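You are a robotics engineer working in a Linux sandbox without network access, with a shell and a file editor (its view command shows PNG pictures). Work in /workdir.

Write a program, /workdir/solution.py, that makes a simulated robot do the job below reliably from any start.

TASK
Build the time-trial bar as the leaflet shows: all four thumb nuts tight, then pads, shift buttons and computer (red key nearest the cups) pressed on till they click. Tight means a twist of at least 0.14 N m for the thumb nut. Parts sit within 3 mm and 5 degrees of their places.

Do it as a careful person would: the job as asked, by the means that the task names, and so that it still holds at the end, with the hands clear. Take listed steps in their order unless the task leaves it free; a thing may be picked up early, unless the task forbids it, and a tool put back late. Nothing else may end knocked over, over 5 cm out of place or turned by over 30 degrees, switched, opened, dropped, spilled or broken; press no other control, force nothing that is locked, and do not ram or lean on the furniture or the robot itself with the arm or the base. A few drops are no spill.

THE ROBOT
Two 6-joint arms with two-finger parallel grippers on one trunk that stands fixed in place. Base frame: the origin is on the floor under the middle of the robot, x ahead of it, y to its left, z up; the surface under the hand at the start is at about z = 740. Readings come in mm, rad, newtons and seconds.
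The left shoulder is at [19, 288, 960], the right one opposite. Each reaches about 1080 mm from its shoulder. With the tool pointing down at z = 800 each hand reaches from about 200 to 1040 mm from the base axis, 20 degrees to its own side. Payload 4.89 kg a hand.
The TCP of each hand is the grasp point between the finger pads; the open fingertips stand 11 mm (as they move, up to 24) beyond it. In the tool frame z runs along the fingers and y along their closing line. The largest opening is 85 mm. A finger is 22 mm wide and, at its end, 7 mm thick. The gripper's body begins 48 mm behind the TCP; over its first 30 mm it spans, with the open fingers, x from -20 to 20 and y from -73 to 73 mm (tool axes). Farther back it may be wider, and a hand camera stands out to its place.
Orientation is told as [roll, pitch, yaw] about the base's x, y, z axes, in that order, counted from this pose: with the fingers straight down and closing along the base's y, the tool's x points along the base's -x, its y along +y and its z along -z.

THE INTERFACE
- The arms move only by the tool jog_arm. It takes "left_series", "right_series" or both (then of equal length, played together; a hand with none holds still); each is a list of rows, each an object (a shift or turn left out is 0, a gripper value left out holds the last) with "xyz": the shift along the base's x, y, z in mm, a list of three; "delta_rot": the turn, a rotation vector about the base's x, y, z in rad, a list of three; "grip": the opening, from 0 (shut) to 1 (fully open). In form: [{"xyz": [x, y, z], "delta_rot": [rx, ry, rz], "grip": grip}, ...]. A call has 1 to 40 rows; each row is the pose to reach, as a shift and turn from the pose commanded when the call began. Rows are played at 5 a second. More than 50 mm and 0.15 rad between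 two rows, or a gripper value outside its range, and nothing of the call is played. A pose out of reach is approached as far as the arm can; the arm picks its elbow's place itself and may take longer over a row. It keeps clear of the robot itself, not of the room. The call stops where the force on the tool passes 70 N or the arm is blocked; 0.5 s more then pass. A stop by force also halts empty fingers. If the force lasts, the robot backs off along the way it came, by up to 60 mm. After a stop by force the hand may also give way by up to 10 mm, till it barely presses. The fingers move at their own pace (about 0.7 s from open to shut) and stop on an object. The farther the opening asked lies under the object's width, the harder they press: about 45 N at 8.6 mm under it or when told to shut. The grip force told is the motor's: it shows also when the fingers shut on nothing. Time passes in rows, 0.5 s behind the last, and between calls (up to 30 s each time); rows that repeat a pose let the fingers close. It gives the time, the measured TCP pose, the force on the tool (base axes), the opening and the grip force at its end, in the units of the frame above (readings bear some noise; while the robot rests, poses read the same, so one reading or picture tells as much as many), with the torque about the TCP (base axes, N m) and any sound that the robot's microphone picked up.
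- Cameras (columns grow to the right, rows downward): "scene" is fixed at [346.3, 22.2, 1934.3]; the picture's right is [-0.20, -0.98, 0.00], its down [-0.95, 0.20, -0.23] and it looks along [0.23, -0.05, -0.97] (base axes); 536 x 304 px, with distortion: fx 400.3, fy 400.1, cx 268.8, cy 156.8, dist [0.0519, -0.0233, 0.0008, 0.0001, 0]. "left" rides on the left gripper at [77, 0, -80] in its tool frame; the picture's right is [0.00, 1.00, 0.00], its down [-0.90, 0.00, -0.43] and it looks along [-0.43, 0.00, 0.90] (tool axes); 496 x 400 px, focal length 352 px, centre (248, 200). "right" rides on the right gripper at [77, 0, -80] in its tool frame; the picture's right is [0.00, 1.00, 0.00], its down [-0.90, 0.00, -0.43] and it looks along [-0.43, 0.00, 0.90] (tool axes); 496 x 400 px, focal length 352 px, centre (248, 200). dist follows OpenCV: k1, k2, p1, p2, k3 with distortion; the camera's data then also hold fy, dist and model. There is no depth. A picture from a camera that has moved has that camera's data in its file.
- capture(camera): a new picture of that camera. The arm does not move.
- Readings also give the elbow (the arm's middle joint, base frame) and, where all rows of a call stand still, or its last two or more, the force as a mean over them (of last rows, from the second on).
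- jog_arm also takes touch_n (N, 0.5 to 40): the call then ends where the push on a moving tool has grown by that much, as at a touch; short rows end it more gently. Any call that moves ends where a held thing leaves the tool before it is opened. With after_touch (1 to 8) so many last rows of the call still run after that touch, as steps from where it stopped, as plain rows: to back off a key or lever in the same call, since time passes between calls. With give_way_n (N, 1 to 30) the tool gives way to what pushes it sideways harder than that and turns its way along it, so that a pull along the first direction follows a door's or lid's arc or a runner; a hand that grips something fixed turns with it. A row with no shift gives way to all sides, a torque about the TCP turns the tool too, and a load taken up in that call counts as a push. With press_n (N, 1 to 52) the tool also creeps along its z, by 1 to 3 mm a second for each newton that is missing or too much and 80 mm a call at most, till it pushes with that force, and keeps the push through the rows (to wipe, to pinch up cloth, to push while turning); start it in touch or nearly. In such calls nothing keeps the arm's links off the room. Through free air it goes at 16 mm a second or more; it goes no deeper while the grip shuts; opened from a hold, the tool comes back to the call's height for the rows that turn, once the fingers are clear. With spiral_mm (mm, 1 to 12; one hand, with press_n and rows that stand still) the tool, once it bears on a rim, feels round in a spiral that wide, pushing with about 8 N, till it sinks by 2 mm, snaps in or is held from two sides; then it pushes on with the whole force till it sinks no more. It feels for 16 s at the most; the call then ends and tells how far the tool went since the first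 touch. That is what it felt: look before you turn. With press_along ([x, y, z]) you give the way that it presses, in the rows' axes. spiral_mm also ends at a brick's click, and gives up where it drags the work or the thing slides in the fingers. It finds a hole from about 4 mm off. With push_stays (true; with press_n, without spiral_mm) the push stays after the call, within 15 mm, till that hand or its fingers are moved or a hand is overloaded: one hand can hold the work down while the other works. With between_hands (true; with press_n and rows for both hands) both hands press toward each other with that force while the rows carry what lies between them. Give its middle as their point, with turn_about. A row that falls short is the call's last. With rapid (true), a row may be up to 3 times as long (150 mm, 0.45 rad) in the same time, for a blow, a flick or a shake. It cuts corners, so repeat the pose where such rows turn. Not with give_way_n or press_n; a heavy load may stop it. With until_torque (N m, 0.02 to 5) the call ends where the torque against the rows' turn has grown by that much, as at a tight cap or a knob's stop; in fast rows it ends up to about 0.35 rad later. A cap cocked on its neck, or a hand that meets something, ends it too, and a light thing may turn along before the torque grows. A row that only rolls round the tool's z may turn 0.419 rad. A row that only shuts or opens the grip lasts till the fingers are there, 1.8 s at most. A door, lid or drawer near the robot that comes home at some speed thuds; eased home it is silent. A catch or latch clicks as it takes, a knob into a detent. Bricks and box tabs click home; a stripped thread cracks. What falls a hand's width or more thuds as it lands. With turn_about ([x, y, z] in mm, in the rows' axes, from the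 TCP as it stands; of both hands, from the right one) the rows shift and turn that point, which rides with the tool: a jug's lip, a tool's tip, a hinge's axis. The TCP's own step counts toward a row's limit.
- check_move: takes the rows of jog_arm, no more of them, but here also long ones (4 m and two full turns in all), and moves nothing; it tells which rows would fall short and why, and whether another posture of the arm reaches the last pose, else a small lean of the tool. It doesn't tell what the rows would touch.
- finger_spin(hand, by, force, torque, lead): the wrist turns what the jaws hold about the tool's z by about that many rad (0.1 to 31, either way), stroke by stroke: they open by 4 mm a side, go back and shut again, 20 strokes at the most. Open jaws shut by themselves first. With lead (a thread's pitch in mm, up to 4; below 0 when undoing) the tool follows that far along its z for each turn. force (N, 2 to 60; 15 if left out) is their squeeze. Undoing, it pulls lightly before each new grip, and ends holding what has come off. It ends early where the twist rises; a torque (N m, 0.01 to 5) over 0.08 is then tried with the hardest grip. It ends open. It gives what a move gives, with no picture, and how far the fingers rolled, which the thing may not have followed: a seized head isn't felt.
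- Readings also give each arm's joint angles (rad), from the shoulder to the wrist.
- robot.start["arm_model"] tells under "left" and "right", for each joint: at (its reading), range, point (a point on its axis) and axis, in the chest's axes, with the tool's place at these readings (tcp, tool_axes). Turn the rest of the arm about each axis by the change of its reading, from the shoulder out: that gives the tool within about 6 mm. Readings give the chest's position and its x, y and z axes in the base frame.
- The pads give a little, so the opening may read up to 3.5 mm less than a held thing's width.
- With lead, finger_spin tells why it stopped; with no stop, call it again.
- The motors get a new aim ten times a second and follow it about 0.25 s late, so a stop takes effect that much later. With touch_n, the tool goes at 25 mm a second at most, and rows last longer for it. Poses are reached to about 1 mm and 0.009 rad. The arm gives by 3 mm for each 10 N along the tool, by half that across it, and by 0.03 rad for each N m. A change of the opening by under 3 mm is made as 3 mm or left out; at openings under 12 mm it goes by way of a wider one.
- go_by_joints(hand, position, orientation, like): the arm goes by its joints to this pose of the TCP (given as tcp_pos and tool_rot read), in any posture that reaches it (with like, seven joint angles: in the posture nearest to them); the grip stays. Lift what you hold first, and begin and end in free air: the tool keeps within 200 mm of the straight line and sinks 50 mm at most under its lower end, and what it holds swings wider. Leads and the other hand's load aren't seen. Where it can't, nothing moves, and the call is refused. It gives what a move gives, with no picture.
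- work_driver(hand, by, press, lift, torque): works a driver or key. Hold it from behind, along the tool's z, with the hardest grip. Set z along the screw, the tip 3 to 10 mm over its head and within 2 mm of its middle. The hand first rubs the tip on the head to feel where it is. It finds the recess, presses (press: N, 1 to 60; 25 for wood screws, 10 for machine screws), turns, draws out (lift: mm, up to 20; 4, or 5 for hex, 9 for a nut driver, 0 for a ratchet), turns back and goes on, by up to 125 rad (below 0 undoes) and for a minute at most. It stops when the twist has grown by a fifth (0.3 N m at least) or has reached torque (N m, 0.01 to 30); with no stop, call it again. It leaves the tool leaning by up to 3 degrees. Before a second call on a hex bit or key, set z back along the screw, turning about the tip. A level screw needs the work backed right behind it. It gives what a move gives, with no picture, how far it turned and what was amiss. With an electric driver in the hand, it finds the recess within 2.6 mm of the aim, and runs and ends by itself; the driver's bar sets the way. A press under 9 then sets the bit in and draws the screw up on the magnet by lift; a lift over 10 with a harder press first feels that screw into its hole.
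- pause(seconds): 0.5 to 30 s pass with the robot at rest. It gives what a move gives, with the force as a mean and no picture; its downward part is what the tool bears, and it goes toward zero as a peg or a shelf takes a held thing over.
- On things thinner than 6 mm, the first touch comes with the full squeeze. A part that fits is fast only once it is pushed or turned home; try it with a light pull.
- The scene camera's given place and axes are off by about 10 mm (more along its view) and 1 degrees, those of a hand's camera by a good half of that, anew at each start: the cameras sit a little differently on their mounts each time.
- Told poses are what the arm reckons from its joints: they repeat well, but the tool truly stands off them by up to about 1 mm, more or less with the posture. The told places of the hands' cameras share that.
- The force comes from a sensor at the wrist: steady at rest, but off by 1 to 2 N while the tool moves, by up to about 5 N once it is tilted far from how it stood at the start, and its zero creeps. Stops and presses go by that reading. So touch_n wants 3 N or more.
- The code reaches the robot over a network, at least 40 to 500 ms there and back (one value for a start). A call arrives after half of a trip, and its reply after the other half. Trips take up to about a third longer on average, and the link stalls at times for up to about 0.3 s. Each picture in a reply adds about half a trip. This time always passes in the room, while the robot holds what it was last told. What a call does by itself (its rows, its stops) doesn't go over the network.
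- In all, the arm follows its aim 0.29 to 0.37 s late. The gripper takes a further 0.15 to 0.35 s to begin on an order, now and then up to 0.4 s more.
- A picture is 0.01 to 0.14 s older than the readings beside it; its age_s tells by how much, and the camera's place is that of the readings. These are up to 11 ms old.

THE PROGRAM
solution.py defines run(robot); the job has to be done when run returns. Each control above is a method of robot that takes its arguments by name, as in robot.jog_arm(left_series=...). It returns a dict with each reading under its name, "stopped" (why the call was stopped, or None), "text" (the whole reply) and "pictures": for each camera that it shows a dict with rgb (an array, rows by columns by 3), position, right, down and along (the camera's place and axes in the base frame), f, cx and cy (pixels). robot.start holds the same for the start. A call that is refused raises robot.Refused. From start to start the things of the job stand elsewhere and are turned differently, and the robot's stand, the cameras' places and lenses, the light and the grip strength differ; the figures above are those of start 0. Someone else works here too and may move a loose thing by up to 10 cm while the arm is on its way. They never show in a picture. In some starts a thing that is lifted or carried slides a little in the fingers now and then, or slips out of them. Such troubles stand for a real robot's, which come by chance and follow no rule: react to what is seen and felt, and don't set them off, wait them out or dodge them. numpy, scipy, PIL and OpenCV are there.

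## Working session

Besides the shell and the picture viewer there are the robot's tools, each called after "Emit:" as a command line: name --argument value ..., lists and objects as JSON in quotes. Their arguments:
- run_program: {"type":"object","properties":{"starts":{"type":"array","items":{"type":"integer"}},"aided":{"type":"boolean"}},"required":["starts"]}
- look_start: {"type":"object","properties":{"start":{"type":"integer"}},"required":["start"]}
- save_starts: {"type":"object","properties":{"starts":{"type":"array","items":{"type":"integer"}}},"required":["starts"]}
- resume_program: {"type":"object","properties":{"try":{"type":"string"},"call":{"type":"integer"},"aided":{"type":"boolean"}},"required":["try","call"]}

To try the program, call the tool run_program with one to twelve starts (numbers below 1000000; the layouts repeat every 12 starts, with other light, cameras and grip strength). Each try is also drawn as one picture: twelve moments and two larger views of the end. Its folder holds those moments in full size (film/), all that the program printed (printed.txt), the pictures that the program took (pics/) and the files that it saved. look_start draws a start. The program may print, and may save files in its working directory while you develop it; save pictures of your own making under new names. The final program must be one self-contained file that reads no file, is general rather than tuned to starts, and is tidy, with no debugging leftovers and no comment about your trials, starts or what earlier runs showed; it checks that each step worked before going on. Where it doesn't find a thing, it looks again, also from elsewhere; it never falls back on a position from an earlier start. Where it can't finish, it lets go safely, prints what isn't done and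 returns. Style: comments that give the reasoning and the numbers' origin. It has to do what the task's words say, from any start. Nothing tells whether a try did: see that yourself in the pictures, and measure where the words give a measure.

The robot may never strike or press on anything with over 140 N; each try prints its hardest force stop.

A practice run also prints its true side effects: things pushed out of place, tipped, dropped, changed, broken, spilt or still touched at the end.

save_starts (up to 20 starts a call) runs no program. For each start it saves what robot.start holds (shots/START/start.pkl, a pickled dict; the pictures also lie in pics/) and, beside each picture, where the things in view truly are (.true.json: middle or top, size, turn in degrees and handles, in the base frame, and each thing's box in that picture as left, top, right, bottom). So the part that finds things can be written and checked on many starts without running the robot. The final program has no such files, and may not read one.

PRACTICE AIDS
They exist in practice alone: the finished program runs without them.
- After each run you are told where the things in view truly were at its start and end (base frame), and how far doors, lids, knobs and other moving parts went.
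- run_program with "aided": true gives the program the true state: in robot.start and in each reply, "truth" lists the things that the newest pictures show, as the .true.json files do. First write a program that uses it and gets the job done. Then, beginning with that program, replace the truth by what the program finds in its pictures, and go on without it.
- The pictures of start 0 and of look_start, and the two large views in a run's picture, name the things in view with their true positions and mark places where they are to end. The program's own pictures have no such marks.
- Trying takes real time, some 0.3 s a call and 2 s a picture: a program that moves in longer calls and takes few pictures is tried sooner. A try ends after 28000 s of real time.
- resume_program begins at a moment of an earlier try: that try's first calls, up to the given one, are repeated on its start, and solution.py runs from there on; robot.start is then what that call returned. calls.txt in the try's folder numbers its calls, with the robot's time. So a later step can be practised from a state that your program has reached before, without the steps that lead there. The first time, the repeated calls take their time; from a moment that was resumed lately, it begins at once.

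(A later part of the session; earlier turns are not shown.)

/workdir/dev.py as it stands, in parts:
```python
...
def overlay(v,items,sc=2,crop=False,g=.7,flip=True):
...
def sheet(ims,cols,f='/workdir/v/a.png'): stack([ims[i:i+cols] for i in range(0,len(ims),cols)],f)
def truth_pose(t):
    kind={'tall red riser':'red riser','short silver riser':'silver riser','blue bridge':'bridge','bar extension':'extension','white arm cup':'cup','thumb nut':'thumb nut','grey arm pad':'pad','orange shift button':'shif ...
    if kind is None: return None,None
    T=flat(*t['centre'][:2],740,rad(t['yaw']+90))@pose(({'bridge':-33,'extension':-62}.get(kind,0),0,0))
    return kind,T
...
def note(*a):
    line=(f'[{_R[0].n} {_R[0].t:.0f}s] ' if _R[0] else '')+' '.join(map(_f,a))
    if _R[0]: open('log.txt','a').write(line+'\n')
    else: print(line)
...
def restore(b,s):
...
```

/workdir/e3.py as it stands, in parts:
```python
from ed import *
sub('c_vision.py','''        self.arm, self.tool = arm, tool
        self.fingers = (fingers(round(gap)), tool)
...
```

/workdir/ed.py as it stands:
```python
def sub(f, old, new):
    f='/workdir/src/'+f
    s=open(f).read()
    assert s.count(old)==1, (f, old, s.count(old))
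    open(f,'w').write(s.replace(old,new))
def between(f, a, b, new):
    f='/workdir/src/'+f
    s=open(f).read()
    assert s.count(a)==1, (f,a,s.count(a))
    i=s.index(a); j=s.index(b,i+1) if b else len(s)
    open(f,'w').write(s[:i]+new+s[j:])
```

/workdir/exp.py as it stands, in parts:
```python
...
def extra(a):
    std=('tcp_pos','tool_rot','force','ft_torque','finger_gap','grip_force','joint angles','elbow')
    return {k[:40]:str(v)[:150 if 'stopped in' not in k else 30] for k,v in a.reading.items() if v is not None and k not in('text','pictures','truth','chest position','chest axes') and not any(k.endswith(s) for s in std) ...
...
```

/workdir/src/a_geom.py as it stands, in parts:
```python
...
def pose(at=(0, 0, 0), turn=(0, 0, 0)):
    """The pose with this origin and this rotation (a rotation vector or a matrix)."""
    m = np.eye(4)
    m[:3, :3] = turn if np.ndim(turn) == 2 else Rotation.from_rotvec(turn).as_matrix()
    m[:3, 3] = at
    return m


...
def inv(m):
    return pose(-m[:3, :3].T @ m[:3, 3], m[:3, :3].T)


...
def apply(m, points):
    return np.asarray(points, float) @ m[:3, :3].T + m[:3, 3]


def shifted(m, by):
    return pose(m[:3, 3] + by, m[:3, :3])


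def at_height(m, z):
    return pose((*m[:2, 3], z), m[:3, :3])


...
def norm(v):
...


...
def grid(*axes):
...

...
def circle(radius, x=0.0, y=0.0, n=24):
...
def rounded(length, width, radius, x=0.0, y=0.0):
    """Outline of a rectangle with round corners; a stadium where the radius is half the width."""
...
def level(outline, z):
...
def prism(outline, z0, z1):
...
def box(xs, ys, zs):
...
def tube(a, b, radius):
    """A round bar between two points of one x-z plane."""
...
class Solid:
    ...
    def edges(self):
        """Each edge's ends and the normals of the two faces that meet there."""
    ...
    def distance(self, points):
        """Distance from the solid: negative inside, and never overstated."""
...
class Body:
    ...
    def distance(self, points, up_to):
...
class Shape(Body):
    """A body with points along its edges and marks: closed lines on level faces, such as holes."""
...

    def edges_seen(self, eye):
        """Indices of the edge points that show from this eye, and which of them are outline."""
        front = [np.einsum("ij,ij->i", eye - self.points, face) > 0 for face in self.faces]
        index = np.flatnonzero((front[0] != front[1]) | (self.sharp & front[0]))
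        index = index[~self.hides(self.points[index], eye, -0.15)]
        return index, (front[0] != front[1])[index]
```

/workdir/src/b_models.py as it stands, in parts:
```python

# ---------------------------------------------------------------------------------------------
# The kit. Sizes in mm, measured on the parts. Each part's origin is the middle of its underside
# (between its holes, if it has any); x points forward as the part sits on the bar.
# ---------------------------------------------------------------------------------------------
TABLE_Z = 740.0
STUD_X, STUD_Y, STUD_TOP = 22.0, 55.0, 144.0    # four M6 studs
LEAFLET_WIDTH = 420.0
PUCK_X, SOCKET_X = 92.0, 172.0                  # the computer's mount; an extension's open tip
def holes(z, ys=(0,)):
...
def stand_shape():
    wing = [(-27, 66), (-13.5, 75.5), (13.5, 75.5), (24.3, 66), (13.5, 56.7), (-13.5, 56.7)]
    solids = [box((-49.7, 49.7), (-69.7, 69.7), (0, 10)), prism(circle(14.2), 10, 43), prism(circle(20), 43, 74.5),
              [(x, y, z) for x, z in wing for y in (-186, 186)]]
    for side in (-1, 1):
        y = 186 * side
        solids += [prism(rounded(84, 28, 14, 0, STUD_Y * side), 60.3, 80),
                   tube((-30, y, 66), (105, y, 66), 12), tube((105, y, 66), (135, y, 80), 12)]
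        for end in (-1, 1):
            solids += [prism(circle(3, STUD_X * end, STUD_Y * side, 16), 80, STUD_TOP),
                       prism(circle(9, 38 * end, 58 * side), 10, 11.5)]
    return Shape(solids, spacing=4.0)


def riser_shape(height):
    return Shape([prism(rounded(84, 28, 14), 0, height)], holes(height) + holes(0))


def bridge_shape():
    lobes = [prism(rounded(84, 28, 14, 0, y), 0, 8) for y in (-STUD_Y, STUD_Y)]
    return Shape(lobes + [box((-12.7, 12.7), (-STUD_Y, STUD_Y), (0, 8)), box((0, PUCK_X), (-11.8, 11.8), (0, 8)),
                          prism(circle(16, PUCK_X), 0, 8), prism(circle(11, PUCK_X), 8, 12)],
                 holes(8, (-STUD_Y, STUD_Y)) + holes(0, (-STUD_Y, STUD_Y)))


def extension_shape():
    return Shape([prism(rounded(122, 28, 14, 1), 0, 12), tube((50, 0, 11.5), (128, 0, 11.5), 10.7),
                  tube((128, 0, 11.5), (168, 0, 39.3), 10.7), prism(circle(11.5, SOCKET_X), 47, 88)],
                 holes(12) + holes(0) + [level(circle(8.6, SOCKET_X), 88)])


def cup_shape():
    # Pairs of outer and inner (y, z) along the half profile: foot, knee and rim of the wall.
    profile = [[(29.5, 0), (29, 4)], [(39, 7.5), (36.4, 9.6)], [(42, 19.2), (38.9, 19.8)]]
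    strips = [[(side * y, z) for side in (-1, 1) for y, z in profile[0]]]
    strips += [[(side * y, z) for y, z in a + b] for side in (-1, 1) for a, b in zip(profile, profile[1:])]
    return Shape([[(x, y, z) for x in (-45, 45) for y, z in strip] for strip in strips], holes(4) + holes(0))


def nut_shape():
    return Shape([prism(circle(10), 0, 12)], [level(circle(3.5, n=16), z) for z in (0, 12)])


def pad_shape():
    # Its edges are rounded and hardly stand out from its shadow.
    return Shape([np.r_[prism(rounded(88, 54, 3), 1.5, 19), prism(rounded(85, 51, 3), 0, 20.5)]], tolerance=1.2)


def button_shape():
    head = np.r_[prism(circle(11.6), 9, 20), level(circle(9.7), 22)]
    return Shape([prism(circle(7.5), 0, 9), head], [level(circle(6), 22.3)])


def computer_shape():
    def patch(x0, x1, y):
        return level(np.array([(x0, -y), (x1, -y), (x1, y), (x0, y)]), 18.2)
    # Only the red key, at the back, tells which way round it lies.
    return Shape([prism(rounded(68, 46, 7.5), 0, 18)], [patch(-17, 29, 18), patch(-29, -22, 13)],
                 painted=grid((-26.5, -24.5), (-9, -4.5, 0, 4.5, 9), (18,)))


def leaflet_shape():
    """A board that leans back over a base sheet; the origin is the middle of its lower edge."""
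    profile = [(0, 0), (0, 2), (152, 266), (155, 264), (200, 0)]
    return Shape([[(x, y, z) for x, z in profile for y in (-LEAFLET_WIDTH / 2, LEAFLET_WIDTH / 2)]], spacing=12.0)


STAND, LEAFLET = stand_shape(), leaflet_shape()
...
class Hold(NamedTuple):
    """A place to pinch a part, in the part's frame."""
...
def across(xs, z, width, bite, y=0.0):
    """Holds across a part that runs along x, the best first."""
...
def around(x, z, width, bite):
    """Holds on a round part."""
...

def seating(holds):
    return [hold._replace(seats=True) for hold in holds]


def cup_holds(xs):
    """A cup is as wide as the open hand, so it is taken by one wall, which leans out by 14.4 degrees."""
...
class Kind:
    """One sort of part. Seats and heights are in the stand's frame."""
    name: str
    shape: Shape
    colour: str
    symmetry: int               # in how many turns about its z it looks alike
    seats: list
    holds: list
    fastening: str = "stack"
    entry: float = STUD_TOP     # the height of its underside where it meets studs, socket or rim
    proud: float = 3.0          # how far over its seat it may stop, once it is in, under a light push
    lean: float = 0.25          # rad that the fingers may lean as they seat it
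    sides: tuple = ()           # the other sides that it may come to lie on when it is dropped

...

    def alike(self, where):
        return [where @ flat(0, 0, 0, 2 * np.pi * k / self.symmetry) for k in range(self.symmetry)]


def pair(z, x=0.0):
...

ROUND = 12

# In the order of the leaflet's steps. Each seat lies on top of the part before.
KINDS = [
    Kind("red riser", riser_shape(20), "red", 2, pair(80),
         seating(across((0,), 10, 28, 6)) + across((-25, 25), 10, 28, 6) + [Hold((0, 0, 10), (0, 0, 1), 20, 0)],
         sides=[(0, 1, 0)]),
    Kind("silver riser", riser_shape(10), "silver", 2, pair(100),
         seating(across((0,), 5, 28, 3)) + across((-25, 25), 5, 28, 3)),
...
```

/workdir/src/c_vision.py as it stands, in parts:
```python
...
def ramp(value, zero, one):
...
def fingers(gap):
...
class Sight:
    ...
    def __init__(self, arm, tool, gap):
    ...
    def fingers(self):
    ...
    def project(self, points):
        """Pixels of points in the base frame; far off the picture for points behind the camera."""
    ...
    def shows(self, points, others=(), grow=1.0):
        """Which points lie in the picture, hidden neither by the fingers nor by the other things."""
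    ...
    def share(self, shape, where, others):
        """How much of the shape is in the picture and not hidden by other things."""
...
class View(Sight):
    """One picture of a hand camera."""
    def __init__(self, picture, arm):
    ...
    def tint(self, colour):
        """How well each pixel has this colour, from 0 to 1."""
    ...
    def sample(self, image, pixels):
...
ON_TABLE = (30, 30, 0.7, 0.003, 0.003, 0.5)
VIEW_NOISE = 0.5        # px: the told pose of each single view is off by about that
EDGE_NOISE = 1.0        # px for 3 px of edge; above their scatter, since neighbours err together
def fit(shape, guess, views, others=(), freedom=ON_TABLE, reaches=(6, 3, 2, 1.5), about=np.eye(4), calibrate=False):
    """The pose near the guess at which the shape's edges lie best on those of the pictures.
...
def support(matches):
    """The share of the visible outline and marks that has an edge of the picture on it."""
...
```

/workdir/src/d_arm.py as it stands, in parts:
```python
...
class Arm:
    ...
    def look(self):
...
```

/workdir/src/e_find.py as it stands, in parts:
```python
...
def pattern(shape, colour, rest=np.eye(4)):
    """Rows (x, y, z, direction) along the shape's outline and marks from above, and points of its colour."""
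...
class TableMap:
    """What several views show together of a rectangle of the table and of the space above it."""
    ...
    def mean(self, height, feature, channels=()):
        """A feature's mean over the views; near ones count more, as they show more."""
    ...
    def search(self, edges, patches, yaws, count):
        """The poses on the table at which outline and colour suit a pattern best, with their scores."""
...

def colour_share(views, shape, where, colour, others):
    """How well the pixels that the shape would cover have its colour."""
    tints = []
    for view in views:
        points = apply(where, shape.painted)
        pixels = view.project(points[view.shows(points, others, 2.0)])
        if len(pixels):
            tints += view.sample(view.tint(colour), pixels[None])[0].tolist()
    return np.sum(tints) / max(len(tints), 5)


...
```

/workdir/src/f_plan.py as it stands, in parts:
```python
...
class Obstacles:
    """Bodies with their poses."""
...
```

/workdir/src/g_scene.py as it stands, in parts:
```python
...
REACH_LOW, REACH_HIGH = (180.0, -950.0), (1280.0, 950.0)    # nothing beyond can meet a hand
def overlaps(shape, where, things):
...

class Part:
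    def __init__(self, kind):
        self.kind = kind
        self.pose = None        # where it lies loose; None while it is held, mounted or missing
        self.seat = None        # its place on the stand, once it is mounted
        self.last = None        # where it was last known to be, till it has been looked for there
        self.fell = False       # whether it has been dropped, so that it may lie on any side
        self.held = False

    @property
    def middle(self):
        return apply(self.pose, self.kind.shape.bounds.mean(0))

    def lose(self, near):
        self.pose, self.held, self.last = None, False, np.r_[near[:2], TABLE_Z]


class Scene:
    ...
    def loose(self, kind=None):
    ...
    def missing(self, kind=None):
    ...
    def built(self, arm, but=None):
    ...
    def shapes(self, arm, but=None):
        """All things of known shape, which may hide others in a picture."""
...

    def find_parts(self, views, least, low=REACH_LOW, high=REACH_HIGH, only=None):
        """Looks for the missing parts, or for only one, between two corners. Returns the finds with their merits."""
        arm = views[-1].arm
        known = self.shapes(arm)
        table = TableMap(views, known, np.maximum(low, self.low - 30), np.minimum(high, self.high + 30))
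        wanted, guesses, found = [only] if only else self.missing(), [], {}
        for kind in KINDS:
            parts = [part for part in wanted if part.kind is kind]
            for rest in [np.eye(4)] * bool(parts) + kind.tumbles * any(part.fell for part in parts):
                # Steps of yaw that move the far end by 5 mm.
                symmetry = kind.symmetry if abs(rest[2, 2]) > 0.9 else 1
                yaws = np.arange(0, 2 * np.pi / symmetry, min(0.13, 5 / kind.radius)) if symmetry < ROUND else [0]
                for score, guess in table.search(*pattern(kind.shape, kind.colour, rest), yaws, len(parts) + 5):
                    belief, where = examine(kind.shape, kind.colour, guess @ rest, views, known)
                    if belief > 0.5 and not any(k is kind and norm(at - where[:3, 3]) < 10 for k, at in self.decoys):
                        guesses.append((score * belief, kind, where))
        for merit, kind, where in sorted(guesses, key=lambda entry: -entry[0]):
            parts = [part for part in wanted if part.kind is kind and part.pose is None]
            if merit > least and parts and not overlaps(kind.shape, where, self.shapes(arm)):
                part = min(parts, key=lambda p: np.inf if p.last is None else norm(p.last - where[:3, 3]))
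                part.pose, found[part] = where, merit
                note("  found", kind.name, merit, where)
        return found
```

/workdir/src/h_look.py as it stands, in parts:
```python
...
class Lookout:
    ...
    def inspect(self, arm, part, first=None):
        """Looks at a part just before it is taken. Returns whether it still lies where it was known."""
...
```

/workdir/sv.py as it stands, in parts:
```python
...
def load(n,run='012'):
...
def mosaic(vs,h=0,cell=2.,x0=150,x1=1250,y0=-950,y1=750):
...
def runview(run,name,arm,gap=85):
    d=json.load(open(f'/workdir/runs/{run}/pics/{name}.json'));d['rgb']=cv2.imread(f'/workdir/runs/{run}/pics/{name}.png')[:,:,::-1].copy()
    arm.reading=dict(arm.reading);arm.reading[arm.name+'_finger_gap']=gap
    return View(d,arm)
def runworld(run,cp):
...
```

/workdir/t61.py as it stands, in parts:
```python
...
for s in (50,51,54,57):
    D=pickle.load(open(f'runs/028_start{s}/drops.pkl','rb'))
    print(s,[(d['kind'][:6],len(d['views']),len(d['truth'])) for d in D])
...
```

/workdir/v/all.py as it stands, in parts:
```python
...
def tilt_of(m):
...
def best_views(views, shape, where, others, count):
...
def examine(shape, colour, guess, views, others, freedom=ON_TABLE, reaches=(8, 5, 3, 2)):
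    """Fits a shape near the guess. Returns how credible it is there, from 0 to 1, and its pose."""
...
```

```bash
cd /workdir && awk '/STEP shift/{n++} n>=1' runs/030_start63/log.txt | grep -v -E "rss|line up|lowered|press|held" | cut -c1-130 | sed -n 37,70p; python - <<'E'
from dev import *
fs=sorted(f for f in glob.glob('runs/030_start63/k*inspect.jpg') if int(f.split('/k')[1][:4])>850)
print([f[-17:-12] for f in fs]);ims=[]
for f in fs[:8]:
    im=cv2.imread(f);g=(im[...,1].astype(int)-im[...,0]>100)&(im[...,1].astype(int)-im[...,2]>100);y,x=np.median(np.argwhere(g),0).astype(int)
    ims.append(cv2.resize(im[max(0,y-55):y+55,max(0,x-55):x+55],None,fx=2.4,fy=2.4))
sheet(ims,4)
E
```

```text
[923 2099s]   inspect shift button 0.93 [ 0.27 -0.33 -0.59] [ 0.26  0.08 -0.  ]
[923 2099s]   take shift button left hold[0, 0, 15] tilt 36.08 room 7.50 1
[930 2108s]   gripped 22.80 43.6 [-0.5 -0.3 -0.2] [-0.53  0.13 -0.52] [ 0.12 -0.1  -0.01]
[935 2119s]   set down [751.96 249.79 741.24] [ 0.    0.13 -0.17]
[945 2133s]   found shift button 0.51 [751.92 250.08 740.33] [ 0.   -0.    0.81]
[948 2139s]   inspect shift button 1.00 [-0.48 -0.05  0.3 ] [-0.   -0.02 -0.95]
[948 2139s]   take shift button left hold[0, 0, 15] tilt 12.02 room 7.50 1
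[955 2149s]   gripped 22.80 43.6 [ 0.  -1.2  0.6] [-0.23 -0.36 -0.1 ] [-0.12  0.05  0.26]
[967 2169s]   let go [-1.09  0.18  0.69] [-0.19 -0.48  0.08]
[974 2178s]   seated 0.98 [-0.48  0.61  1.38] [ 0.19 -0.48  0.04]
[974 2178s] STEP computer [ 92.   0. 118.]
[974 2178s]   detour 2
[981 2196s]   inspect computer 1.00 [-0.28 -0.31 -0.15] [0.01 0.04 0.  ]
[981 2196s]   take computer right hold[0.0, 0.0, 11.0] tilt 0.04 room 7.56 1
[988 2206s]   gripped 46.00 43.1 [ 0.6  0.9 -0.7] [-0.57  0.04  0.23] [0.1  0.25 0.14]
[1004 2223s]   SLID 0.93 [-0.2   0.11  2.9 ] [-0.01 -0.48 -0.  ]
[1010 2234s]   let go [0.67 0.53 0.09] [ 0.07 -0.2   0.01]
[1016 2241s]   seated 1.00 [0.22 0.14 0.17] [-0.09  0.11  0.03]
['k0855', 'k0858', 'k0872', 'k0875', 'k0890', 'k0895', 'k0923', 'k0948', 'k0981']
```

View /workdir/v/a.png

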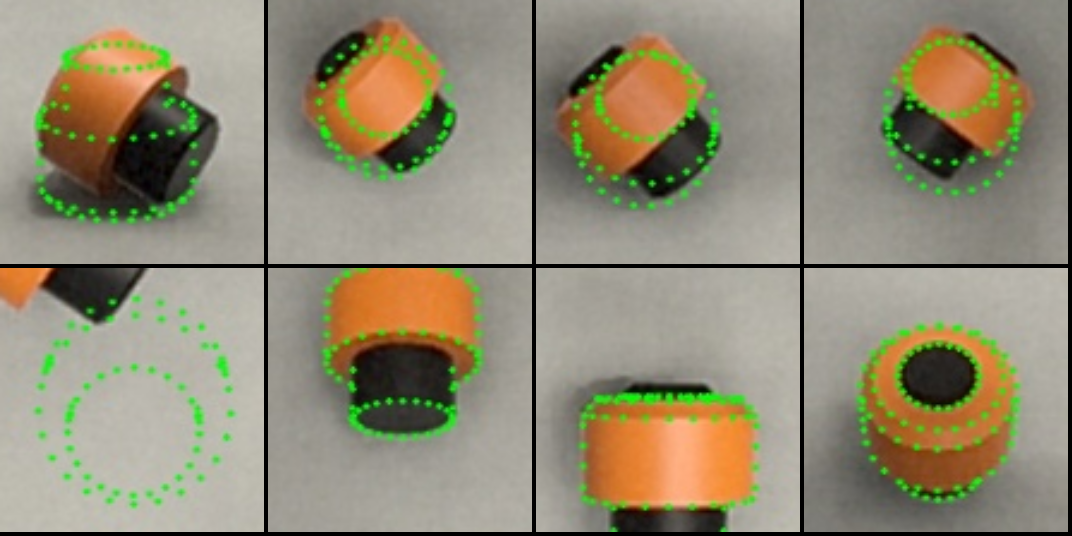

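```bash
cd /workdir && cat > drops.py <<'E'
from sv import *
import dev,sys
NM={'tall red riser':'red riser','short silver riser':'silver riser','blue bridge':'bridge','bar extension':'extension','white arm cup':'cup','thumb nut':'thumb nut','grey arm pad':'pad','orange shift button':'shift button','bike computer':'computer'}
def mkview(arm,told,gap,rgb):
    cam=told@CAMERA_MOUNT;arm.reading=dict(arm.reading);arm.reading[arm.name+'_finger_gap']=gap
    return View(dict(position=cam[:3,3],right=cam[:3,0],down=cam[:3,1],along=cam[:3,2],rgb=rgb),arm)
def cases(starts=(50,51,54,57)):
    for s in starts:
        D=pickle.load(open(f'runs/028_start{s}/drops.pkl','rb'));cp=glob.glob(f'runs/028_start{s}/cp*.pkl')[0].split('cp')[-1][:-4]
        b=runworld(f'028_start{s}',cp)
        for i,d in enumerate(D):
            restore(b,d['state']);arms={a.name:a for a in b.arms}
            for p in b.scene.parts: p.fell=False
            part=next(p for p in b.scene.parts if p.last is not None and p.pose is None);part.fell=True
            yield s,i,d,b,part,[mkview(arms[n],*v) for n,*v in d['views']]
def crop(v,items,at,half=60,sc=2):
    im=overlay(v,items,sc=sc,flip=False);u,w=((v.project(np.array([at],float))[0])*sc).astype(int);h=half*sc
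    im=cv2.copyMakeBorder(im,h,h,h,h,0);u=np.clip(u,0,im.shape[1]-2*h);w=np.clip(w,0,im.shape[0]-2*h)
    return np.ascontiguousarray(im[w:w+2*h,u:u+2*h][::-1,::-1])
def label(im,t): cv2.putText(im,t,(3,14),0,.45,(0,0,255),1,cv2.LINE_AA);return im
E
cat > t63.py <<'E'
from drops import *
dev.note=lambda *a:None
ims=[];res={}
for s,i,d,b,part,views in cases(map(int,sys.argv[2:])):
    t0=time.time();f=b.scene.find_parts(views,0.15,part.last[:2]-300,part.last[:2]+300,part)
    if f:
        bel=examine(part.kind.shape,part.kind.colour,part.pose,views,b.scene.shapes(views[0].arm,part))[0]
        v=best_views(views,part.kind.shape,part.pose,b.scene.shapes(views[0].arm,part),1)[0]
        ims.append(label(crop(v,[(part.kind.shape,part.pose)],part.middle,50),f'{s}/{i} {bel:.2f}'))
        print(s,i,d['kind'],f'{f[part]:.2f} {bel:.2f}',(inv(b.arms[0].stand)@np.r_[part.middle,1])[:3].round(),int(deg(tilt_of(part.pose))),f'{time.time()-t0:.0f}s',flush=True)
    else: print(s,i,d['kind'],'NONE',flush=True)
sheet(ims,7,f'v/{sys.argv[1]}.png')
E
python t63.py a 50 51 > o1.txt & python t63.py b 54 57 > o2.txt; wait; cat o1.txt o2.txt
```

```text
50 0 red riser 0.72 1.00 [-134.  -86.   10.] 0 0s
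50 1 cup 0.48 0.70 [-172.  159.   10.] 0 1s
50 2 thumb nut 0.61 0.99 [ -89. -260.    6.] 0 0s
50 3 cup 0.64 0.98 [-163. -230.   10.] 0 1s
50 4 pad NONE
50 5 bridge 0.39 0.87 [108. -58.  10.] 2 1s
50 6 shift button NONE
50 7 computer 0.56 0.77 [ 196. -137.   12.] 0 0s
50 8 silver riser 0.56 0.78 [  20. -163.    5.] 0 0s
50 9 pad NONE
50 10 silver riser 0.63 0.97 [-67. 195.   5.] 0 0s
51 0 computer NONE
51 1 thumb nut NONE
51 2 thumb nut 0.25 0.88 [ -9. 143.   9.] 90 0s
51 3 silver riser 0.65 0.97 [ 131. -400.    5.] 0 0s
51 4 thumb nut 0.54 1.00 [-81. -19.   6.] 0 0s
51 5 pad 0.56 0.96 [ -49. -321.   10.] 0 1s
51 6 red riser 0.73 0.89 [111. 223.  10.] 0 0s
51 7 red riser 0.80 0.98 [-150. -346.   11.] 0 0s
51 8 bridge 0.61 0.99 [135.  -6.   6.] 0 1s
51 9 shift button NONE
51 10 cup NONE
51 11 pad 0.44 0.89 [-147. -178.   11.] 0 0s
51 12 thumb nut NONE
54 0 cup 0.61 0.97 [ -30. -260.   10.] 0 1s
54 1 shift button 0.22 0.69 [167. 295.  11.] 90 0s
54 2 thumb nut 0.60 1.00 [-189.   58.    6.] 0 0s
54 3 thumb nut 0.64 1.00 [-188.   59.    6.] 0 0s
54 4 thumb nut 0.31 0.85 [-82. 124.   6.] 0 0s
54 5 silver riser 0.67 0.97 [-178. -244.    5.] 0 0s
54 6 silver riser 0.63 0.96 [-191.  238.    5.] 0 0s
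54 7 thumb nut 0.52 0.98 [-188.   58.    7.] 0 0s
54 8 bridge 0.50 0.94 [123.  -6.   9.] 0 1s
54 9 shift button 0.34 0.85 [168. 297.  11.] 179 0s
54 10 red riser 0.36 1.00 [ 125. -161.   10.] 0 0s
54 11 computer NONE
54 12 pad 0.51 0.95 [198. 251.  10.] 0 0s
57 0 bridge 0.65 0.99 [151. -25.   5.] 0 1s
57 1 extension 0.67 0.94 [ 150. -280.   43.] 0 3s
57 2 thumb nut 0.30 0.87 [ -83. -184.    6.] 0 0s
57 3 cup 0.66 0.99 [ -79. -308.    9.] 0 1s
57 4 computer NONE
57 5 shift button NONE
57 6 thumb nut 0.56 1.00 [ 88. -11.   6.] 0 0s
57 7 cup 0.67 0.94 [176. 323.  10.] 0 1s
57 8 pad 0.50 0.96 [ 106. -375.   10.] 0 0s
57 9 thumb nut 0.62 1.00 [ 88. -12.   6.] 0 0s
57 10 shift button NONE
57 11 red riser 0.43 0.65 [-118. -155.   12.] 0 0s
57 12 thumb nut 0.48 1.00 [ 88. -11.   6.] 0 0s
57 13 silver riser 0.66 0.99 [  87. -351.    5.] 0 0s
57 14 extension 0.19 0.72 [ 150. -281.   44.] 0 2s
```

```bash
cd /workdir && cat > t64.py <<'E'
from drops import *
want={(50,4),(50,6),(50,9),(51,0),(51,1),(51,10),(54,11),(57,4),(57,5),(57,10),(57,11),(57,14)}
ims=[]
for s,i,d,b,part,views in cases():
    if (s,i) in want:
        x,y=part.last[:2];m=mosaic(views,10,1.6,x-240,x+240,y-240,y+240)
        for p in b.scene.loose():
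            q=p.middle;cv2.drawMarker(m,(int((y+240-q[1])/1.6),int((x+240-q[0])/1.6)),(0,255,0),0,8)
        ims.append(label(m,f'{s}/{i} {d["kind"]}'))
sheet(ims,4)
E
python t64.py
```

```text
(no output)
```

View /workdir/v/a.png

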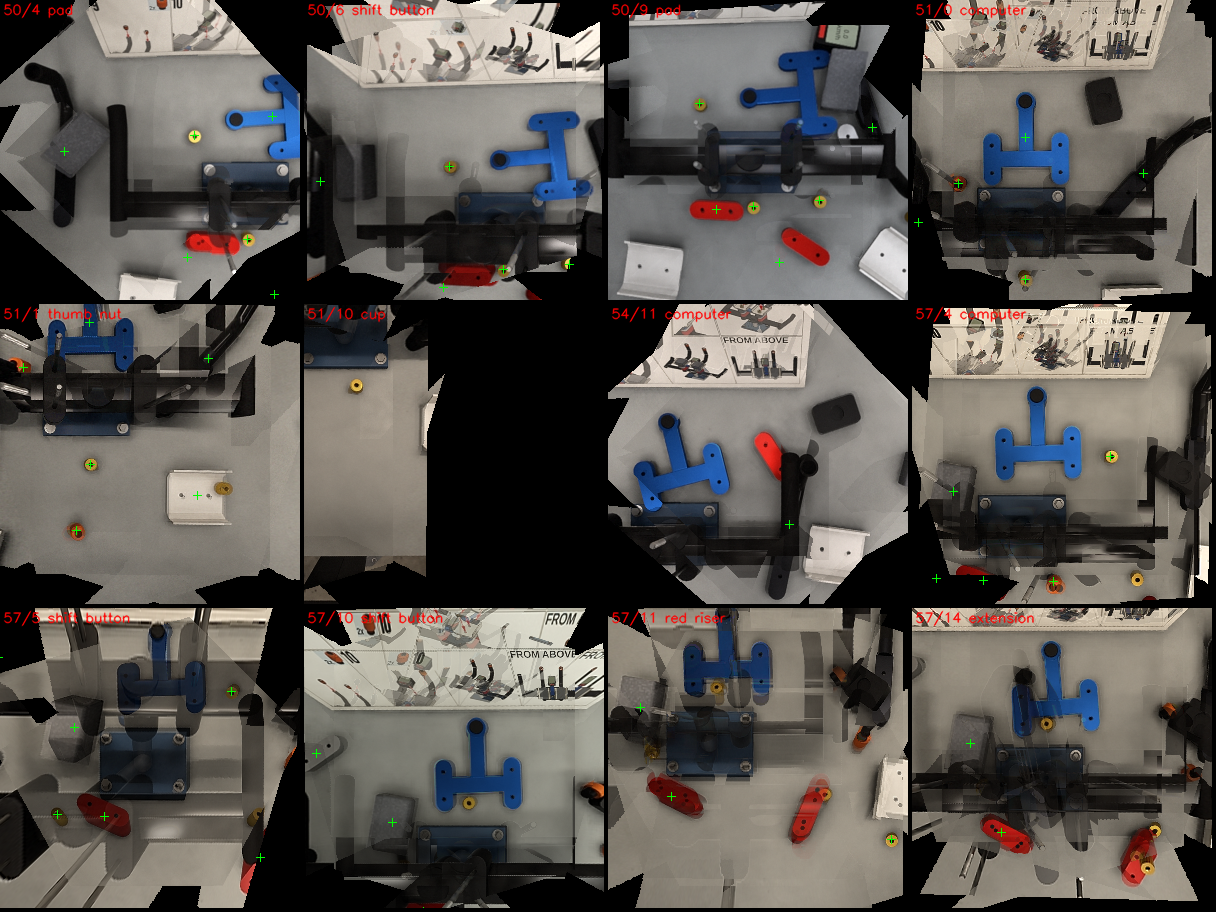

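```bash
cd /workdir && cp -r src src_bak_030 && grep -n "painted\|\.colour\|examine(\|pattern(\|tumbles" src/*.py | cut -c1-170
```

```text
src/a_geom.py:220:    def __init__(self, solids, marks=(), spacing=3.0, painted=None, tolerance=0.6):
src/a_geom.py:223:        self.painted = self.inside if painted is None else painted      # where its colour is looked for
src/b_models.py:76:                 painted=grid((-26.5, -24.5), (-9, -4.5, 0, 4.5, 9), (18,)))
src/b_models.py:144:        self.tumbles = [self.lying(planes[np.argmax(planes[:, :3] @ side / -(planes @ middle)), :3]) for side in self.sides]
src/e_find.py:10:def pattern(shape, colour, rest=np.eye(4)):
src/e_find.py:20:    return edges[some], {colour: apply(rest, shape.painted[:20])}
src/e_find.py:169:        points = apply(where, shape.painted)
src/e_find.py:176:def examine(shape, colour, guess, views, others, freedom=ON_TABLE, reaches=(8, 5, 3, 2)):
src/g_scene.py:74:        found = table.search(*pattern(STAND, "black"), np.radians(np.arange(-45, 46, 3)), 1)
src/g_scene.py:84:                belief, where = examine(LEAFLET, "white", guess, views, known, reaches=(12, 8, 4, 2))
src/g_scene.py:118:            for rest in [np.eye(4)] * bool(parts) + kind.tumbles * any(part.fell for part in parts):
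src/g_scene.py:122:                for score, guess in table.search(*pattern(kind.shape, kind.colour, rest), yaws, len(parts) + 5):
src/g_scene.py:123:                    belief, where = examine(kind.shape, kind.colour, guess @ rest, views, known)
src/h_look.py:144:                belief, where = examine(part.kind.shape, part.kind.colour, part.pose, close, self.scene.shapes(close[-1].arm, part))
src/h_look.py:163:            belief, where = examine(kind.shape, kind.colour, before, views, scene.shapes(arm, part))
src/h_look.py:171:                    rival = examine(kind.shape, kind.colour, part.pose, views, scene.shapes(arm, part))
src/i_build.py:440:            belief, fitted = examine(kind.shape, kind.colour, where, views[-1:], self.scene.built(arm, part), (2, 2, 2, 0.02, 0.02, 0.03))
```

```bash
cd /workdir && python - <<'E'
from ed import *
# colour lives in the shape
sub('a_geom.py','''    def __init__(self, solids, marks=(), spacing=3.0, painted=None, tolerance=0.6):
        super().__init__(solids)
        self.tolerance = tolerance                                      # mm that its true edges may lie off
        self.painted = self.inside if painted is None else painted      # where its colour is looked for
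''','''    def __init__(self, colour, solids, marks=(), spacing=3.0, badge=None, tolerance=0.6):
        super().__init__(solids)
        self.colour = colour
        self.badge = badge              # the colour and points of a patch on its top that tells it better
        self.tolerance = tolerance      # mm that its true edges may lie off
''')
sub('a_geom.py','''    def edges_seen(self, eye):''','''    def paint(self, where):
        """The colour to look for when it lies so, and the points at which to look."""
        return self.badge if self.badge and where[2, 2] > 0.5 else (self.colour, self.inside)

    def edges_seen(self, eye):''')
f='b_models.py'
sub(f,'return Shape(solids, spacing=4.0)','return Shape("black", solids, spacing=4.0)')
sub(f,'''def riser_shape(height):
    return Shape([''','''def riser_shape(colour, height):
    return Shape(colour, [''')
between(f,'def bridge_shape','def cup_shape','''def bridge_shape():
    solids = [prism(rounded(84, 28, 14, 0, y), 0, 8) for y in (-STUD_Y, STUD_Y)]
    solids += [box((-12.7, 12.7), (-STUD_Y, STUD_Y), (0, 8)), box((0, PUCK_X), (-11.8, 11.8), (0, 8)),
               prism(circle(16, PUCK_X), 0, 8), prism(circle(11, PUCK_X), 8, 12)]
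    return Shape("blue", solids, holes(8, (-STUD_Y, STUD_Y)) + holes(0, (-STUD_Y, STUD_Y)))


def extension_shape():
    solids = [prism(rounded(122, 28, 14, 1), 0, 12), tube((50, 0, 11.5), (128, 0, 11.5), 10.7),
              tube((128, 0, 11.5), (168, 0, 39.3), 10.7), prism(circle(11.5, SOCKET_X), 47, 88)]
    return Shape("black", solids, holes(12) + holes(0) + [level(circle(8.6, SOCKET_X), 88)])


''')
sub(f,'return Shape([[(x, y, z) for x in (-45, 45)','return Shape("white", [[(x, y, z) for x in (-45, 45)')
sub(f,'return Shape([prism(circle(10)','return Shape("yellow", [prism(circle(10)')
sub(f,'return Shape([np.r_[prism(rounded(88','return Shape("dark", [np.r_[prism(rounded(88')
sub(f,'return Shape([prism(circle(7.5)','return Shape("orange", [prism(circle(7.5)')
sub(f,'''return Shape([prism(rounded(68, 46, 7.5), 0, 18)], [patch(-17, 29, 18), patch(-29, -22, 13)],
                 painted=grid((-26.5, -24.5), (-9, -4.5, 0, 4.5, 9), (18,)))''','''return Shape("black", [prism(rounded(68, 46, 7.5), 0, 18)], [patch(-17, 29, 18), patch(-29, -22, 13)],
                 badge=("red", grid((-26.5, -24.5), (-9, -4.5, 0, 4.5, 9), (18,))))''')
sub(f,'return Shape([[(x, y, z) for x, z in profile for y in (-LEAFLET_WIDTH / 2, LEAFLET_WIDTH / 2)]], spacing=12.0)',
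 'return Shape("white", [[(x, y, z) for x, z in profile for y in (-LEAFLET_WIDTH / 2, LEAFLET_WIDTH / 2)]], spacing=12.0)')
sub(f,'''    colour: str
    symmetry''','''    symmetry''')
sub(f,'''        self.tumbles = [self.lying(planes[np.argmax(planes[:, :3] @ side / -(planes @ middle)), :3]) for side in self.sides]
''','''        faces = [planes[np.argmax(planes[:, :3] @ side / -(planes @ middle)), :3] for side in self.sides]
        self.rests = [np.eye(4), *map(self.lying, faces)]
''')
sub(f,'''    def alike(self, where):''','''    def yaws(self, rest):
        """The turns about the vertical at which it looks different, in steps that move its far end by 5 mm."""
        symmetry = self.symmetry if abs(rest[2, 2]) > 0.9 else 1
        return np.arange(0, 2 * np.pi / symmetry, min(0.13, 5 / self.radius)) if symmetry < ROUND else [0]

    def alike(self, where):''')
sub(f,'''def seating(holds):''','''def edgeways(thickness):
    """The hold on a flat part that has come to stand on its edge."""
    return [Hold((0, 0, thickness / 2), (0, 0, 1), thickness, 0)]


def seating(holds):''')
between(f,'''    Kind("red riser"''','''

# ------''','''    Kind("red riser", riser_shape("red", 20), 2, pair(80),
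         seating(across((0,), 10, 28, 6)) + across((-25, 25), 10, 28, 6) + edgeways(20), sides=[SIDE]),
    Kind("silver riser", riser_shape("silver", 10), 2, pair(100),
         seating(across((0,), 5, 28, 3)) + across((-25, 25), 5, 28, 3) + edgeways(10), sides=[SIDE]),
    Kind("bridge", bridge_shape(), 1, [pose((0, 0, 110))],
         seating(across((30, 45), 4, 23.6, 2.5)) + across((60,), 4, 23.6, 2.5) + around(PUCK_X, 4, 32, 2.5)[:1]
         + [hold for y in (-STUD_Y, STUD_Y) for hold in across((28, -28), 4, 28, 2.5, y)], sides=[TOP]),
    Kind("extension", extension_shape(), 1, pair(118),
         seating(across((38,), 6, 28, 3.5)) + across((80, 112), 11.5, 21.4, 7) + across((5, -30), 6, 28, 3.5)
         + around(SOCKET_X, 70, 23, 10), proud=4, sides=[SIDE, -SIDE]),
    Kind("cup", cup_shape(), 2, pair(130), seating(cup_holds((0,))) + cup_holds((-28, 28))),
    # A nut drops 4.5 mm onto its stud before the thread takes, and is spun about the tool's axis.
    Kind("thumb nut", nut_shape(), ROUND, pair(134, -STUD_X) + pair(134, STUD_X),
         seating(around(0, 7, 20, 3.5)) + edgeways(12), "screw", proud=8, lean=0, sides=[END]),
    Kind("pad", pad_shape(), 2, pair(134),
         seating(across((0,), 15, 53.6, 4)) + across((-25, 25), 12, 53.6, 6) + edgeways(20.5),
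         "click", entry=150, proud=13, sides=[SIDE, END]),
    # The extensions' tips may be out of reach for upright fingers.
    Kind("shift button", button_shape(), ROUND, pair(197, SOCKET_X),
         seating(around(0, 15, 23.2, 4)), "click", entry=206, proud=6, lean=0.65, sides=[END, TOP]),
    Kind("computer", computer_shape(), 1, [pose((PUCK_X, 0, 118))],
         seating(across((0,), 11, 46, 5)) + across((-15, 15), 11, 46, 5) + edgeways(18),
         "click", entry=122, proud=5, sides=[SIDE, END, TOP])]
''')
sub(f,'''ROUND = 12
''','''ROUND = 12              # the symmetry given to round parts
END, SIDE, TOP = np.eye(3)
''')
f='e_find.py'
sub(f,'def pattern(shape, colour, rest=np.eye(4)):','def pattern(shape, rest=np.eye(4)):')
sub(f,'''    return edges[some], {colour: apply(rest, shape.painted[:20])}''','''    colour, painted = shape.paint(rest)
    return edges[some], {colour: apply(rest, painted[:20])}''')
between(f,'def colour_share',None,'''def colour_share(views, shape, where, others):
    """How well the pixels that the shape would cover have its colour."""
    (colour, painted), tints = shape.paint(where), []
    for view in views:
        points = apply(where, painted)
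        pixels = view.project(points[view.shows(points, others, 2.0)])
        if len(pixels):
            tints += view.sample(view.tint(colour), pixels[None])[0].tolist()
    return np.sum(tints) / max(len(tints), 5)


def examine(shape, guess, views, others, freedom=ON_TABLE, reaches=(8, 5, 3, 2)):
    """Fits a shape near the guess. Returns how credible it is there, from 0 to 1, and its pose."""
    views = best_views(views, shape, guess, others, 4)
    where, matches = fit(shape, guess, views, others, freedom, reaches, about=pose(turn=guess[:3, :3].T))
    return support(matches) * min(1.0, colour_share(views, shape, where, others) / 0.7), where
''')
f='g_scene.py'
sub(f,'pattern(STAND, "black")','pattern(STAND)')
sub(f,'examine(LEAFLET, "white", guess','examine(LEAFLET, guess')
between(f,'    def find_parts',None,'''    def map(self, views, known, low, high):
        return TableMap(views, known, np.maximum(low, self.low - 30), np.minimum(high, self.high + 30))

    def decoy(self, kind, where):
        return any(k is kind and norm(at - middle_of(kind.shape, where)) < 10 for k, at in self.decoys)

    def find_parts(self, views, least, low=REACH_LOW, high=REACH_HIGH, only=None):
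        """Looks for the missing parts, or for only one, between two corners. Returns the finds with their merits."""
        arm = views[-1].arm
        known = self.shapes(arm)
        table = self.map(views, known, low, high)
        wanted, guesses, found = [only] if only else [part for part in self.missing() if not part.fell], [], {}
        for kind in KINDS:
            count = sum(part.kind is kind for part in wanted)
            for score, guess in table.search(*pattern(kind.shape), kind.yaws(np.eye(4)), count + 5) if count else ():
                belief, where = examine(kind.shape, guess, views, known)
                if belief > 0.5 and not self.decoy(kind, where):
                    guesses.append((score * belief, kind, where))
        for merit, kind, where in sorted(guesses, key=lambda entry: -entry[0]):
            parts = [part for part in wanted if part.kind is kind and part.pose is None]
            if merit > least and parts and not overlaps(kind.shape, where, self.shapes(arm)):
                part = min(parts, key=lambda p: np.inf if p.last is None else norm(p.last - where[:3, 3]))
                part.pose, found[part] = where, merit
                note("  found", kind.name, merit, where)
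        return found

    def find_fallen(self, part, views, low=REACH_LOW, high=REACH_HIGH):
        """Looks for a dropped part, on any of its sides and on or against other things.

        Returns how credible the best pose is, and that pose.
        """
        kind, shape, random = part.kind, part.kind.shape, np.random.default_rng(0)
        known = self.shapes(views[-1].arm, part)
        table = self.map(views, [each for each in known if each[0].colour == shape.colour] + self.leaflets, low, high)
        things = Obstacles(known)

        def judge(guess, freedom):
            belief, where = examine(shape, guess, views, known, freedom)
            skin = apply(where, kind.skin)
            height = skin[:, 2].min() - TABLE_Z
            borne = height > -3 and -3 < things.distance(skin, 10) and min(height, things.distance(skin, 10)) < 4
            shown = sorted(view.share(shape, where, known) for view in views)[-2:]
            return belief * ramp(min(shown), 0, 0.3) * (borne and not self.decoy(kind, where)), where

        def guesses(heights, count):
            found = [(score, guess @ raised) for rest in kind.rests for raised in (shifted(rest, (0, 0, z)) for z in heights)
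                     for score, guess in table.search(*pattern(shape, raised), kind.yaws(rest), 4)]
            return [guess for _, guess in sorted(found, key=lambda entry: -entry[0])[:count]]

        def best(pool, count=1):
            return sorted(pool, key=lambda entry: -entry[0])[:count]

        # The map is too coarse to tell how a small part is turned.
        turns = np.radians(range(0, 360, 30)) if kind.radius < 15 else [0]
        lying = best([judge(turned_about(guess, middle_of(shape, guess), (0, 0, yaw)), ON_TABLE)
                      for guess in guesses([0], 10) for yaw in turns] + [(0, None)])[0]
        if lying[0] > 0.9:
            return lying
        # A leaning part matches a level guess only roughly, so the best fits are shaken and tried again.
        pool = [judge(guess, LEANING) for guess in guesses([0, 10, 20, 30], 20) + guesses(range(40, 170, 10), 10)]
        for spread in np.linspace(0.6, 0.1, 150 * bool(pool)):
            where = best(pool, 8)[int(min(len(pool), 8) * random.random() ** 2)][1]
            shaken = turned_about(where, middle_of(shape, where), spread * random.normal(size=3) * 0.6)
            pool.append(judge(shifted(shaken, 8 * spread * random.normal(size=3)), LEANING))
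        # Given more freedom, any shape matches a little better.
        return best([lying] + [entry for entry in pool if entry[0] > lying[0] + 0.08])[0]
''')
sub(f,'''        return apply(self.pose, self.kind.shape.bounds.mean(0))
''','''        return middle_of(self.kind.shape, self.pose)
''')
sub(f,'''class Part:''','''def middle_of(shape, where):
    return apply(where, shape.bounds.mean(0))


class Part:''')
sub('a_geom.py','''def at_height(m, z):''','''def turned_about(m, point, turn):
    return pose(point, turn) @ shifted(m, -point)


def at_height(m, z):''')
sub('c_vision.py','''VIEW_NOISE =''','''LEANING = (30, 30, 15, 0.4, 0.4, 0.5)
VIEW_NOISE =''')
E
cat > t63.py <<'E'
from drops import *
dev.note=lambda *a:None
ims=[];extra=[];ps=None
for s,i,d,b,part,views in cases(map(int,sys.argv[2:])):
    if s!=ps: extra=[];ps=s
    for k,T in extra:
        q=next(p for p in b.scene.parts if p.kind is k and p.pose is None and p is not part);q.pose=T
    t0=time.time();bel,where=b.scene.find_fallen(part,views,part.last[:2]-300,part.last[:2]+300)
    if where is not None:
        part.pose=where
        if bel>.7: extra.append((part.kind,where))
        v=best_views(views,part.kind.shape,part.pose,b.scene.shapes(views[0].arm,part),1)[0]
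        h=28 if part.kind.radius<15 else 70
        ims.append(label(cv2.resize(crop(v,[(part.kind.shape,part.pose)],part.middle,h,3 if h<30 else 2),(170,170)),f'{s}/{i} {bel:.2f}'))
        print(s,i,d['kind'],f'{bel:.2f}',(inv(b.arms[0].stand)@np.r_[part.middle,1])[:3].round(),int(deg(tilt_of(part.pose))),f'{time.time()-t0:.0f}s',flush=True)
    else: print(s,i,d['kind'],'NONE',flush=True)
sheet(ims,7,f'v/{sys.argv[1]}.png')
E
export OMP_NUM_THREADS=1 OPENBLAS_NUM_THREADS=1; python t63.py a 50 51 > o1.txt 2>&1 & python t63.py b 54 57 > o2.txt 2>&1; wait; cat o1.txt o2.txt
```

```text
50 0 red riser 1.00 [-134.  -86.   10.] 0 0s
50 1 cup 0.70 [-172.  159.   10.] 0 18s
50 2 thumb nut 1.00 [ -89. -260.    6.] 0 3s
50 3 cup 0.98 [-163. -230.   10.] 0 0s
50 4 pad 0.78 [ 82. 262.  24.] 20 22s
50 5 bridge 0.89 [108. -57.  11.] 4 30s
50 6 shift button NONE
50 7 computer 0.96 [ 195. -137.   13.] 11 22s
50 8 silver riser 0.81 [  20. -163.    5.] 0 17s
50 9 pad 0.92 [ 123. -144.   20.] 11 23s
50 10 silver riser 0.97 [-67. 195.   5.] 0 0s
51 0 computer 0.98 [ 189. -131.    9.] 179 1s
51 1 thumb nut 0.99 [-135. -218.   11.] 3 17s
51 2 thumb nut 0.69 [-10. 143.   9.] 90 15s
51 3 silver riser 0.97 [ 131. -400.    5.] 0 1s
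51 4 thumb nut 1.00 [-81. -19.   6.] 0 4s
51 5 pad 0.96 [ -49. -321.   10.] 0 1s
51 6 red riser 0.97 [111. 223.  10.] 0 17s
51 7 red riser 0.96 [-150. -346.   11.] 0 0s
51 8 bridge 0.99 [135.  -6.   6.] 0 1s
51 9 shift button 0.30 [  64. -110.   48.] 21 17s
51 10 cup 0.21 [-98.  31.   9.] 0 16s
51 11 pad 0.96 [-147. -178.   11.] 0 0s
51 12 thumb nut 0.64 [-25.  67. 153.] 27 10s
54 0 cup 0.97 [ -30. -260.   10.] 0 1s
54 1 shift button 0.93 [168. 297.  12.] 69 13s
54 2 thumb nut 1.00 [-189.   58.    6.] 0 3s
54 3 thumb nut 0.97 [-122. -280.   10.] 89 2s
54 4 thumb nut 0.90 [-82. 124.   6.] 0 2s
54 5 silver riser 0.97 [-178. -244.    5.] 0 1s
54 6 silver riser 0.96 [-191.  238.    5.] 0 1s
54 7 thumb nut 0.98 [-13. -38.  15.] 1 11s
54 8 bridge 0.96 [123.  -6.   6.] 175 30s
54 9 shift button 0.83 [-62.  37.  12.] 89 12s
54 10 red riser 1.00 [ 125. -161.   10.] 0 1s
54 11 computer 1.00 [ 192. -260.    9.] 179 1s
54 12 pad 0.56 [202. 247.  22.] 13 23s
57 0 bridge 0.99 [151. -25.   5.] 0 1s
57 1 extension 0.95 [ 150. -280.   43.] 0 2s
57 2 thumb nut 0.95 [ -83. -184.    6.] 0 2s
57 3 cup 0.99 [ -79. -308.    9.] 0 1s
57 4 computer 0.86 [  85. -250.   18.] 165 21s
57 5 shift button NONE
57 6 thumb nut 1.00 [ 88. -11.   6.] 0 3s
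57 7 cup 0.94 [176. 323.  10.] 0 1s
57 8 pad 0.96 [ 106. -375.   10.] 0 1s
57 9 thumb nut 0.98 [-13.  91.  10.] 89 2s
57 10 shift button 0.62 [ 108. -205.   11.] 90 11s
57 11 red riser 0.97 [-118. -155.   16.] 9 17s
57 12 thumb nut 0.63 [-104. -162.   35.] 11 14s
57 13 silver riser 0.45 [ 158. -300.   28.] 97 18s
57 14 extension 0.43 [ 57.   1. 115.] 3 43s
```

```bash
cd /workdir && python - <<'E'
from ed import *
sub('g_scene.py','''        things = Obstacles(known)
''','''        # Loose parts may bear it, but it may as well have knocked them aside.
        things, solid = Obstacles(known), self.built(views[-1].arm)
''')
sub('g_scene.py','''            borne = height > -3 and -3 < things.distance(skin, 10) and min(height, things.distance(skin, 10)) < 4
''','''            borne = -3 < min(height, abs(things.distance(skin, 10))) < 4 and not overlaps(shape, where, solid)
''')
sub('a_geom.py','''spacing=3.0, badge=None, tolerance=0.6):
        super().__init__(solids)
        self.colour = colour
        self.badge = badge              # the colour and points of a patch on its top that tells it better
        self.tolerance = tolerance      # mm that its true edges may lie off
''','''spacing=3.0, face=None, back=None, tolerance=0.6):
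        super().__init__(solids)
        self.colour = colour
        self.face = face or (colour, self.inside)       # a colour and its points that tell it when upright,
        self.back = back or (colour, self.inside)       # and when not
        self.tolerance = tolerance                      # mm that its true edges may lie off
''')
sub('a_geom.py','return self.badge if self.badge and where[2, 2] > 0.5 else (self.colour, self.inside)','return self.face if where[2, 2] > 0.5 else self.back')
sub('b_models.py','badge=("red"','face=("red"')
sub('b_models.py','''    return Shape("blue", solids, holes(8, (-STUD_Y, STUD_Y)) + holes(0, (-STUD_Y, STUD_Y)))''','''    # Only the black mount tells which side is up.
    marks = holes(8, (-STUD_Y, STUD_Y)) + holes(0, (-STUD_Y, STUD_Y)) + [level(circle(11, PUCK_X), 12)]
    return Shape("blue", solids, marks, back=("blue", level(circle(6, PUCK_X, n=8), 0)))''')
import cv2,numpy as np
a,b=cv2.imread('v/a.png'),cv2.imread('v/b.png');cv2.imwrite('v/a.png',np.vstack([a,b]))
E
```

```text
(no output)
```

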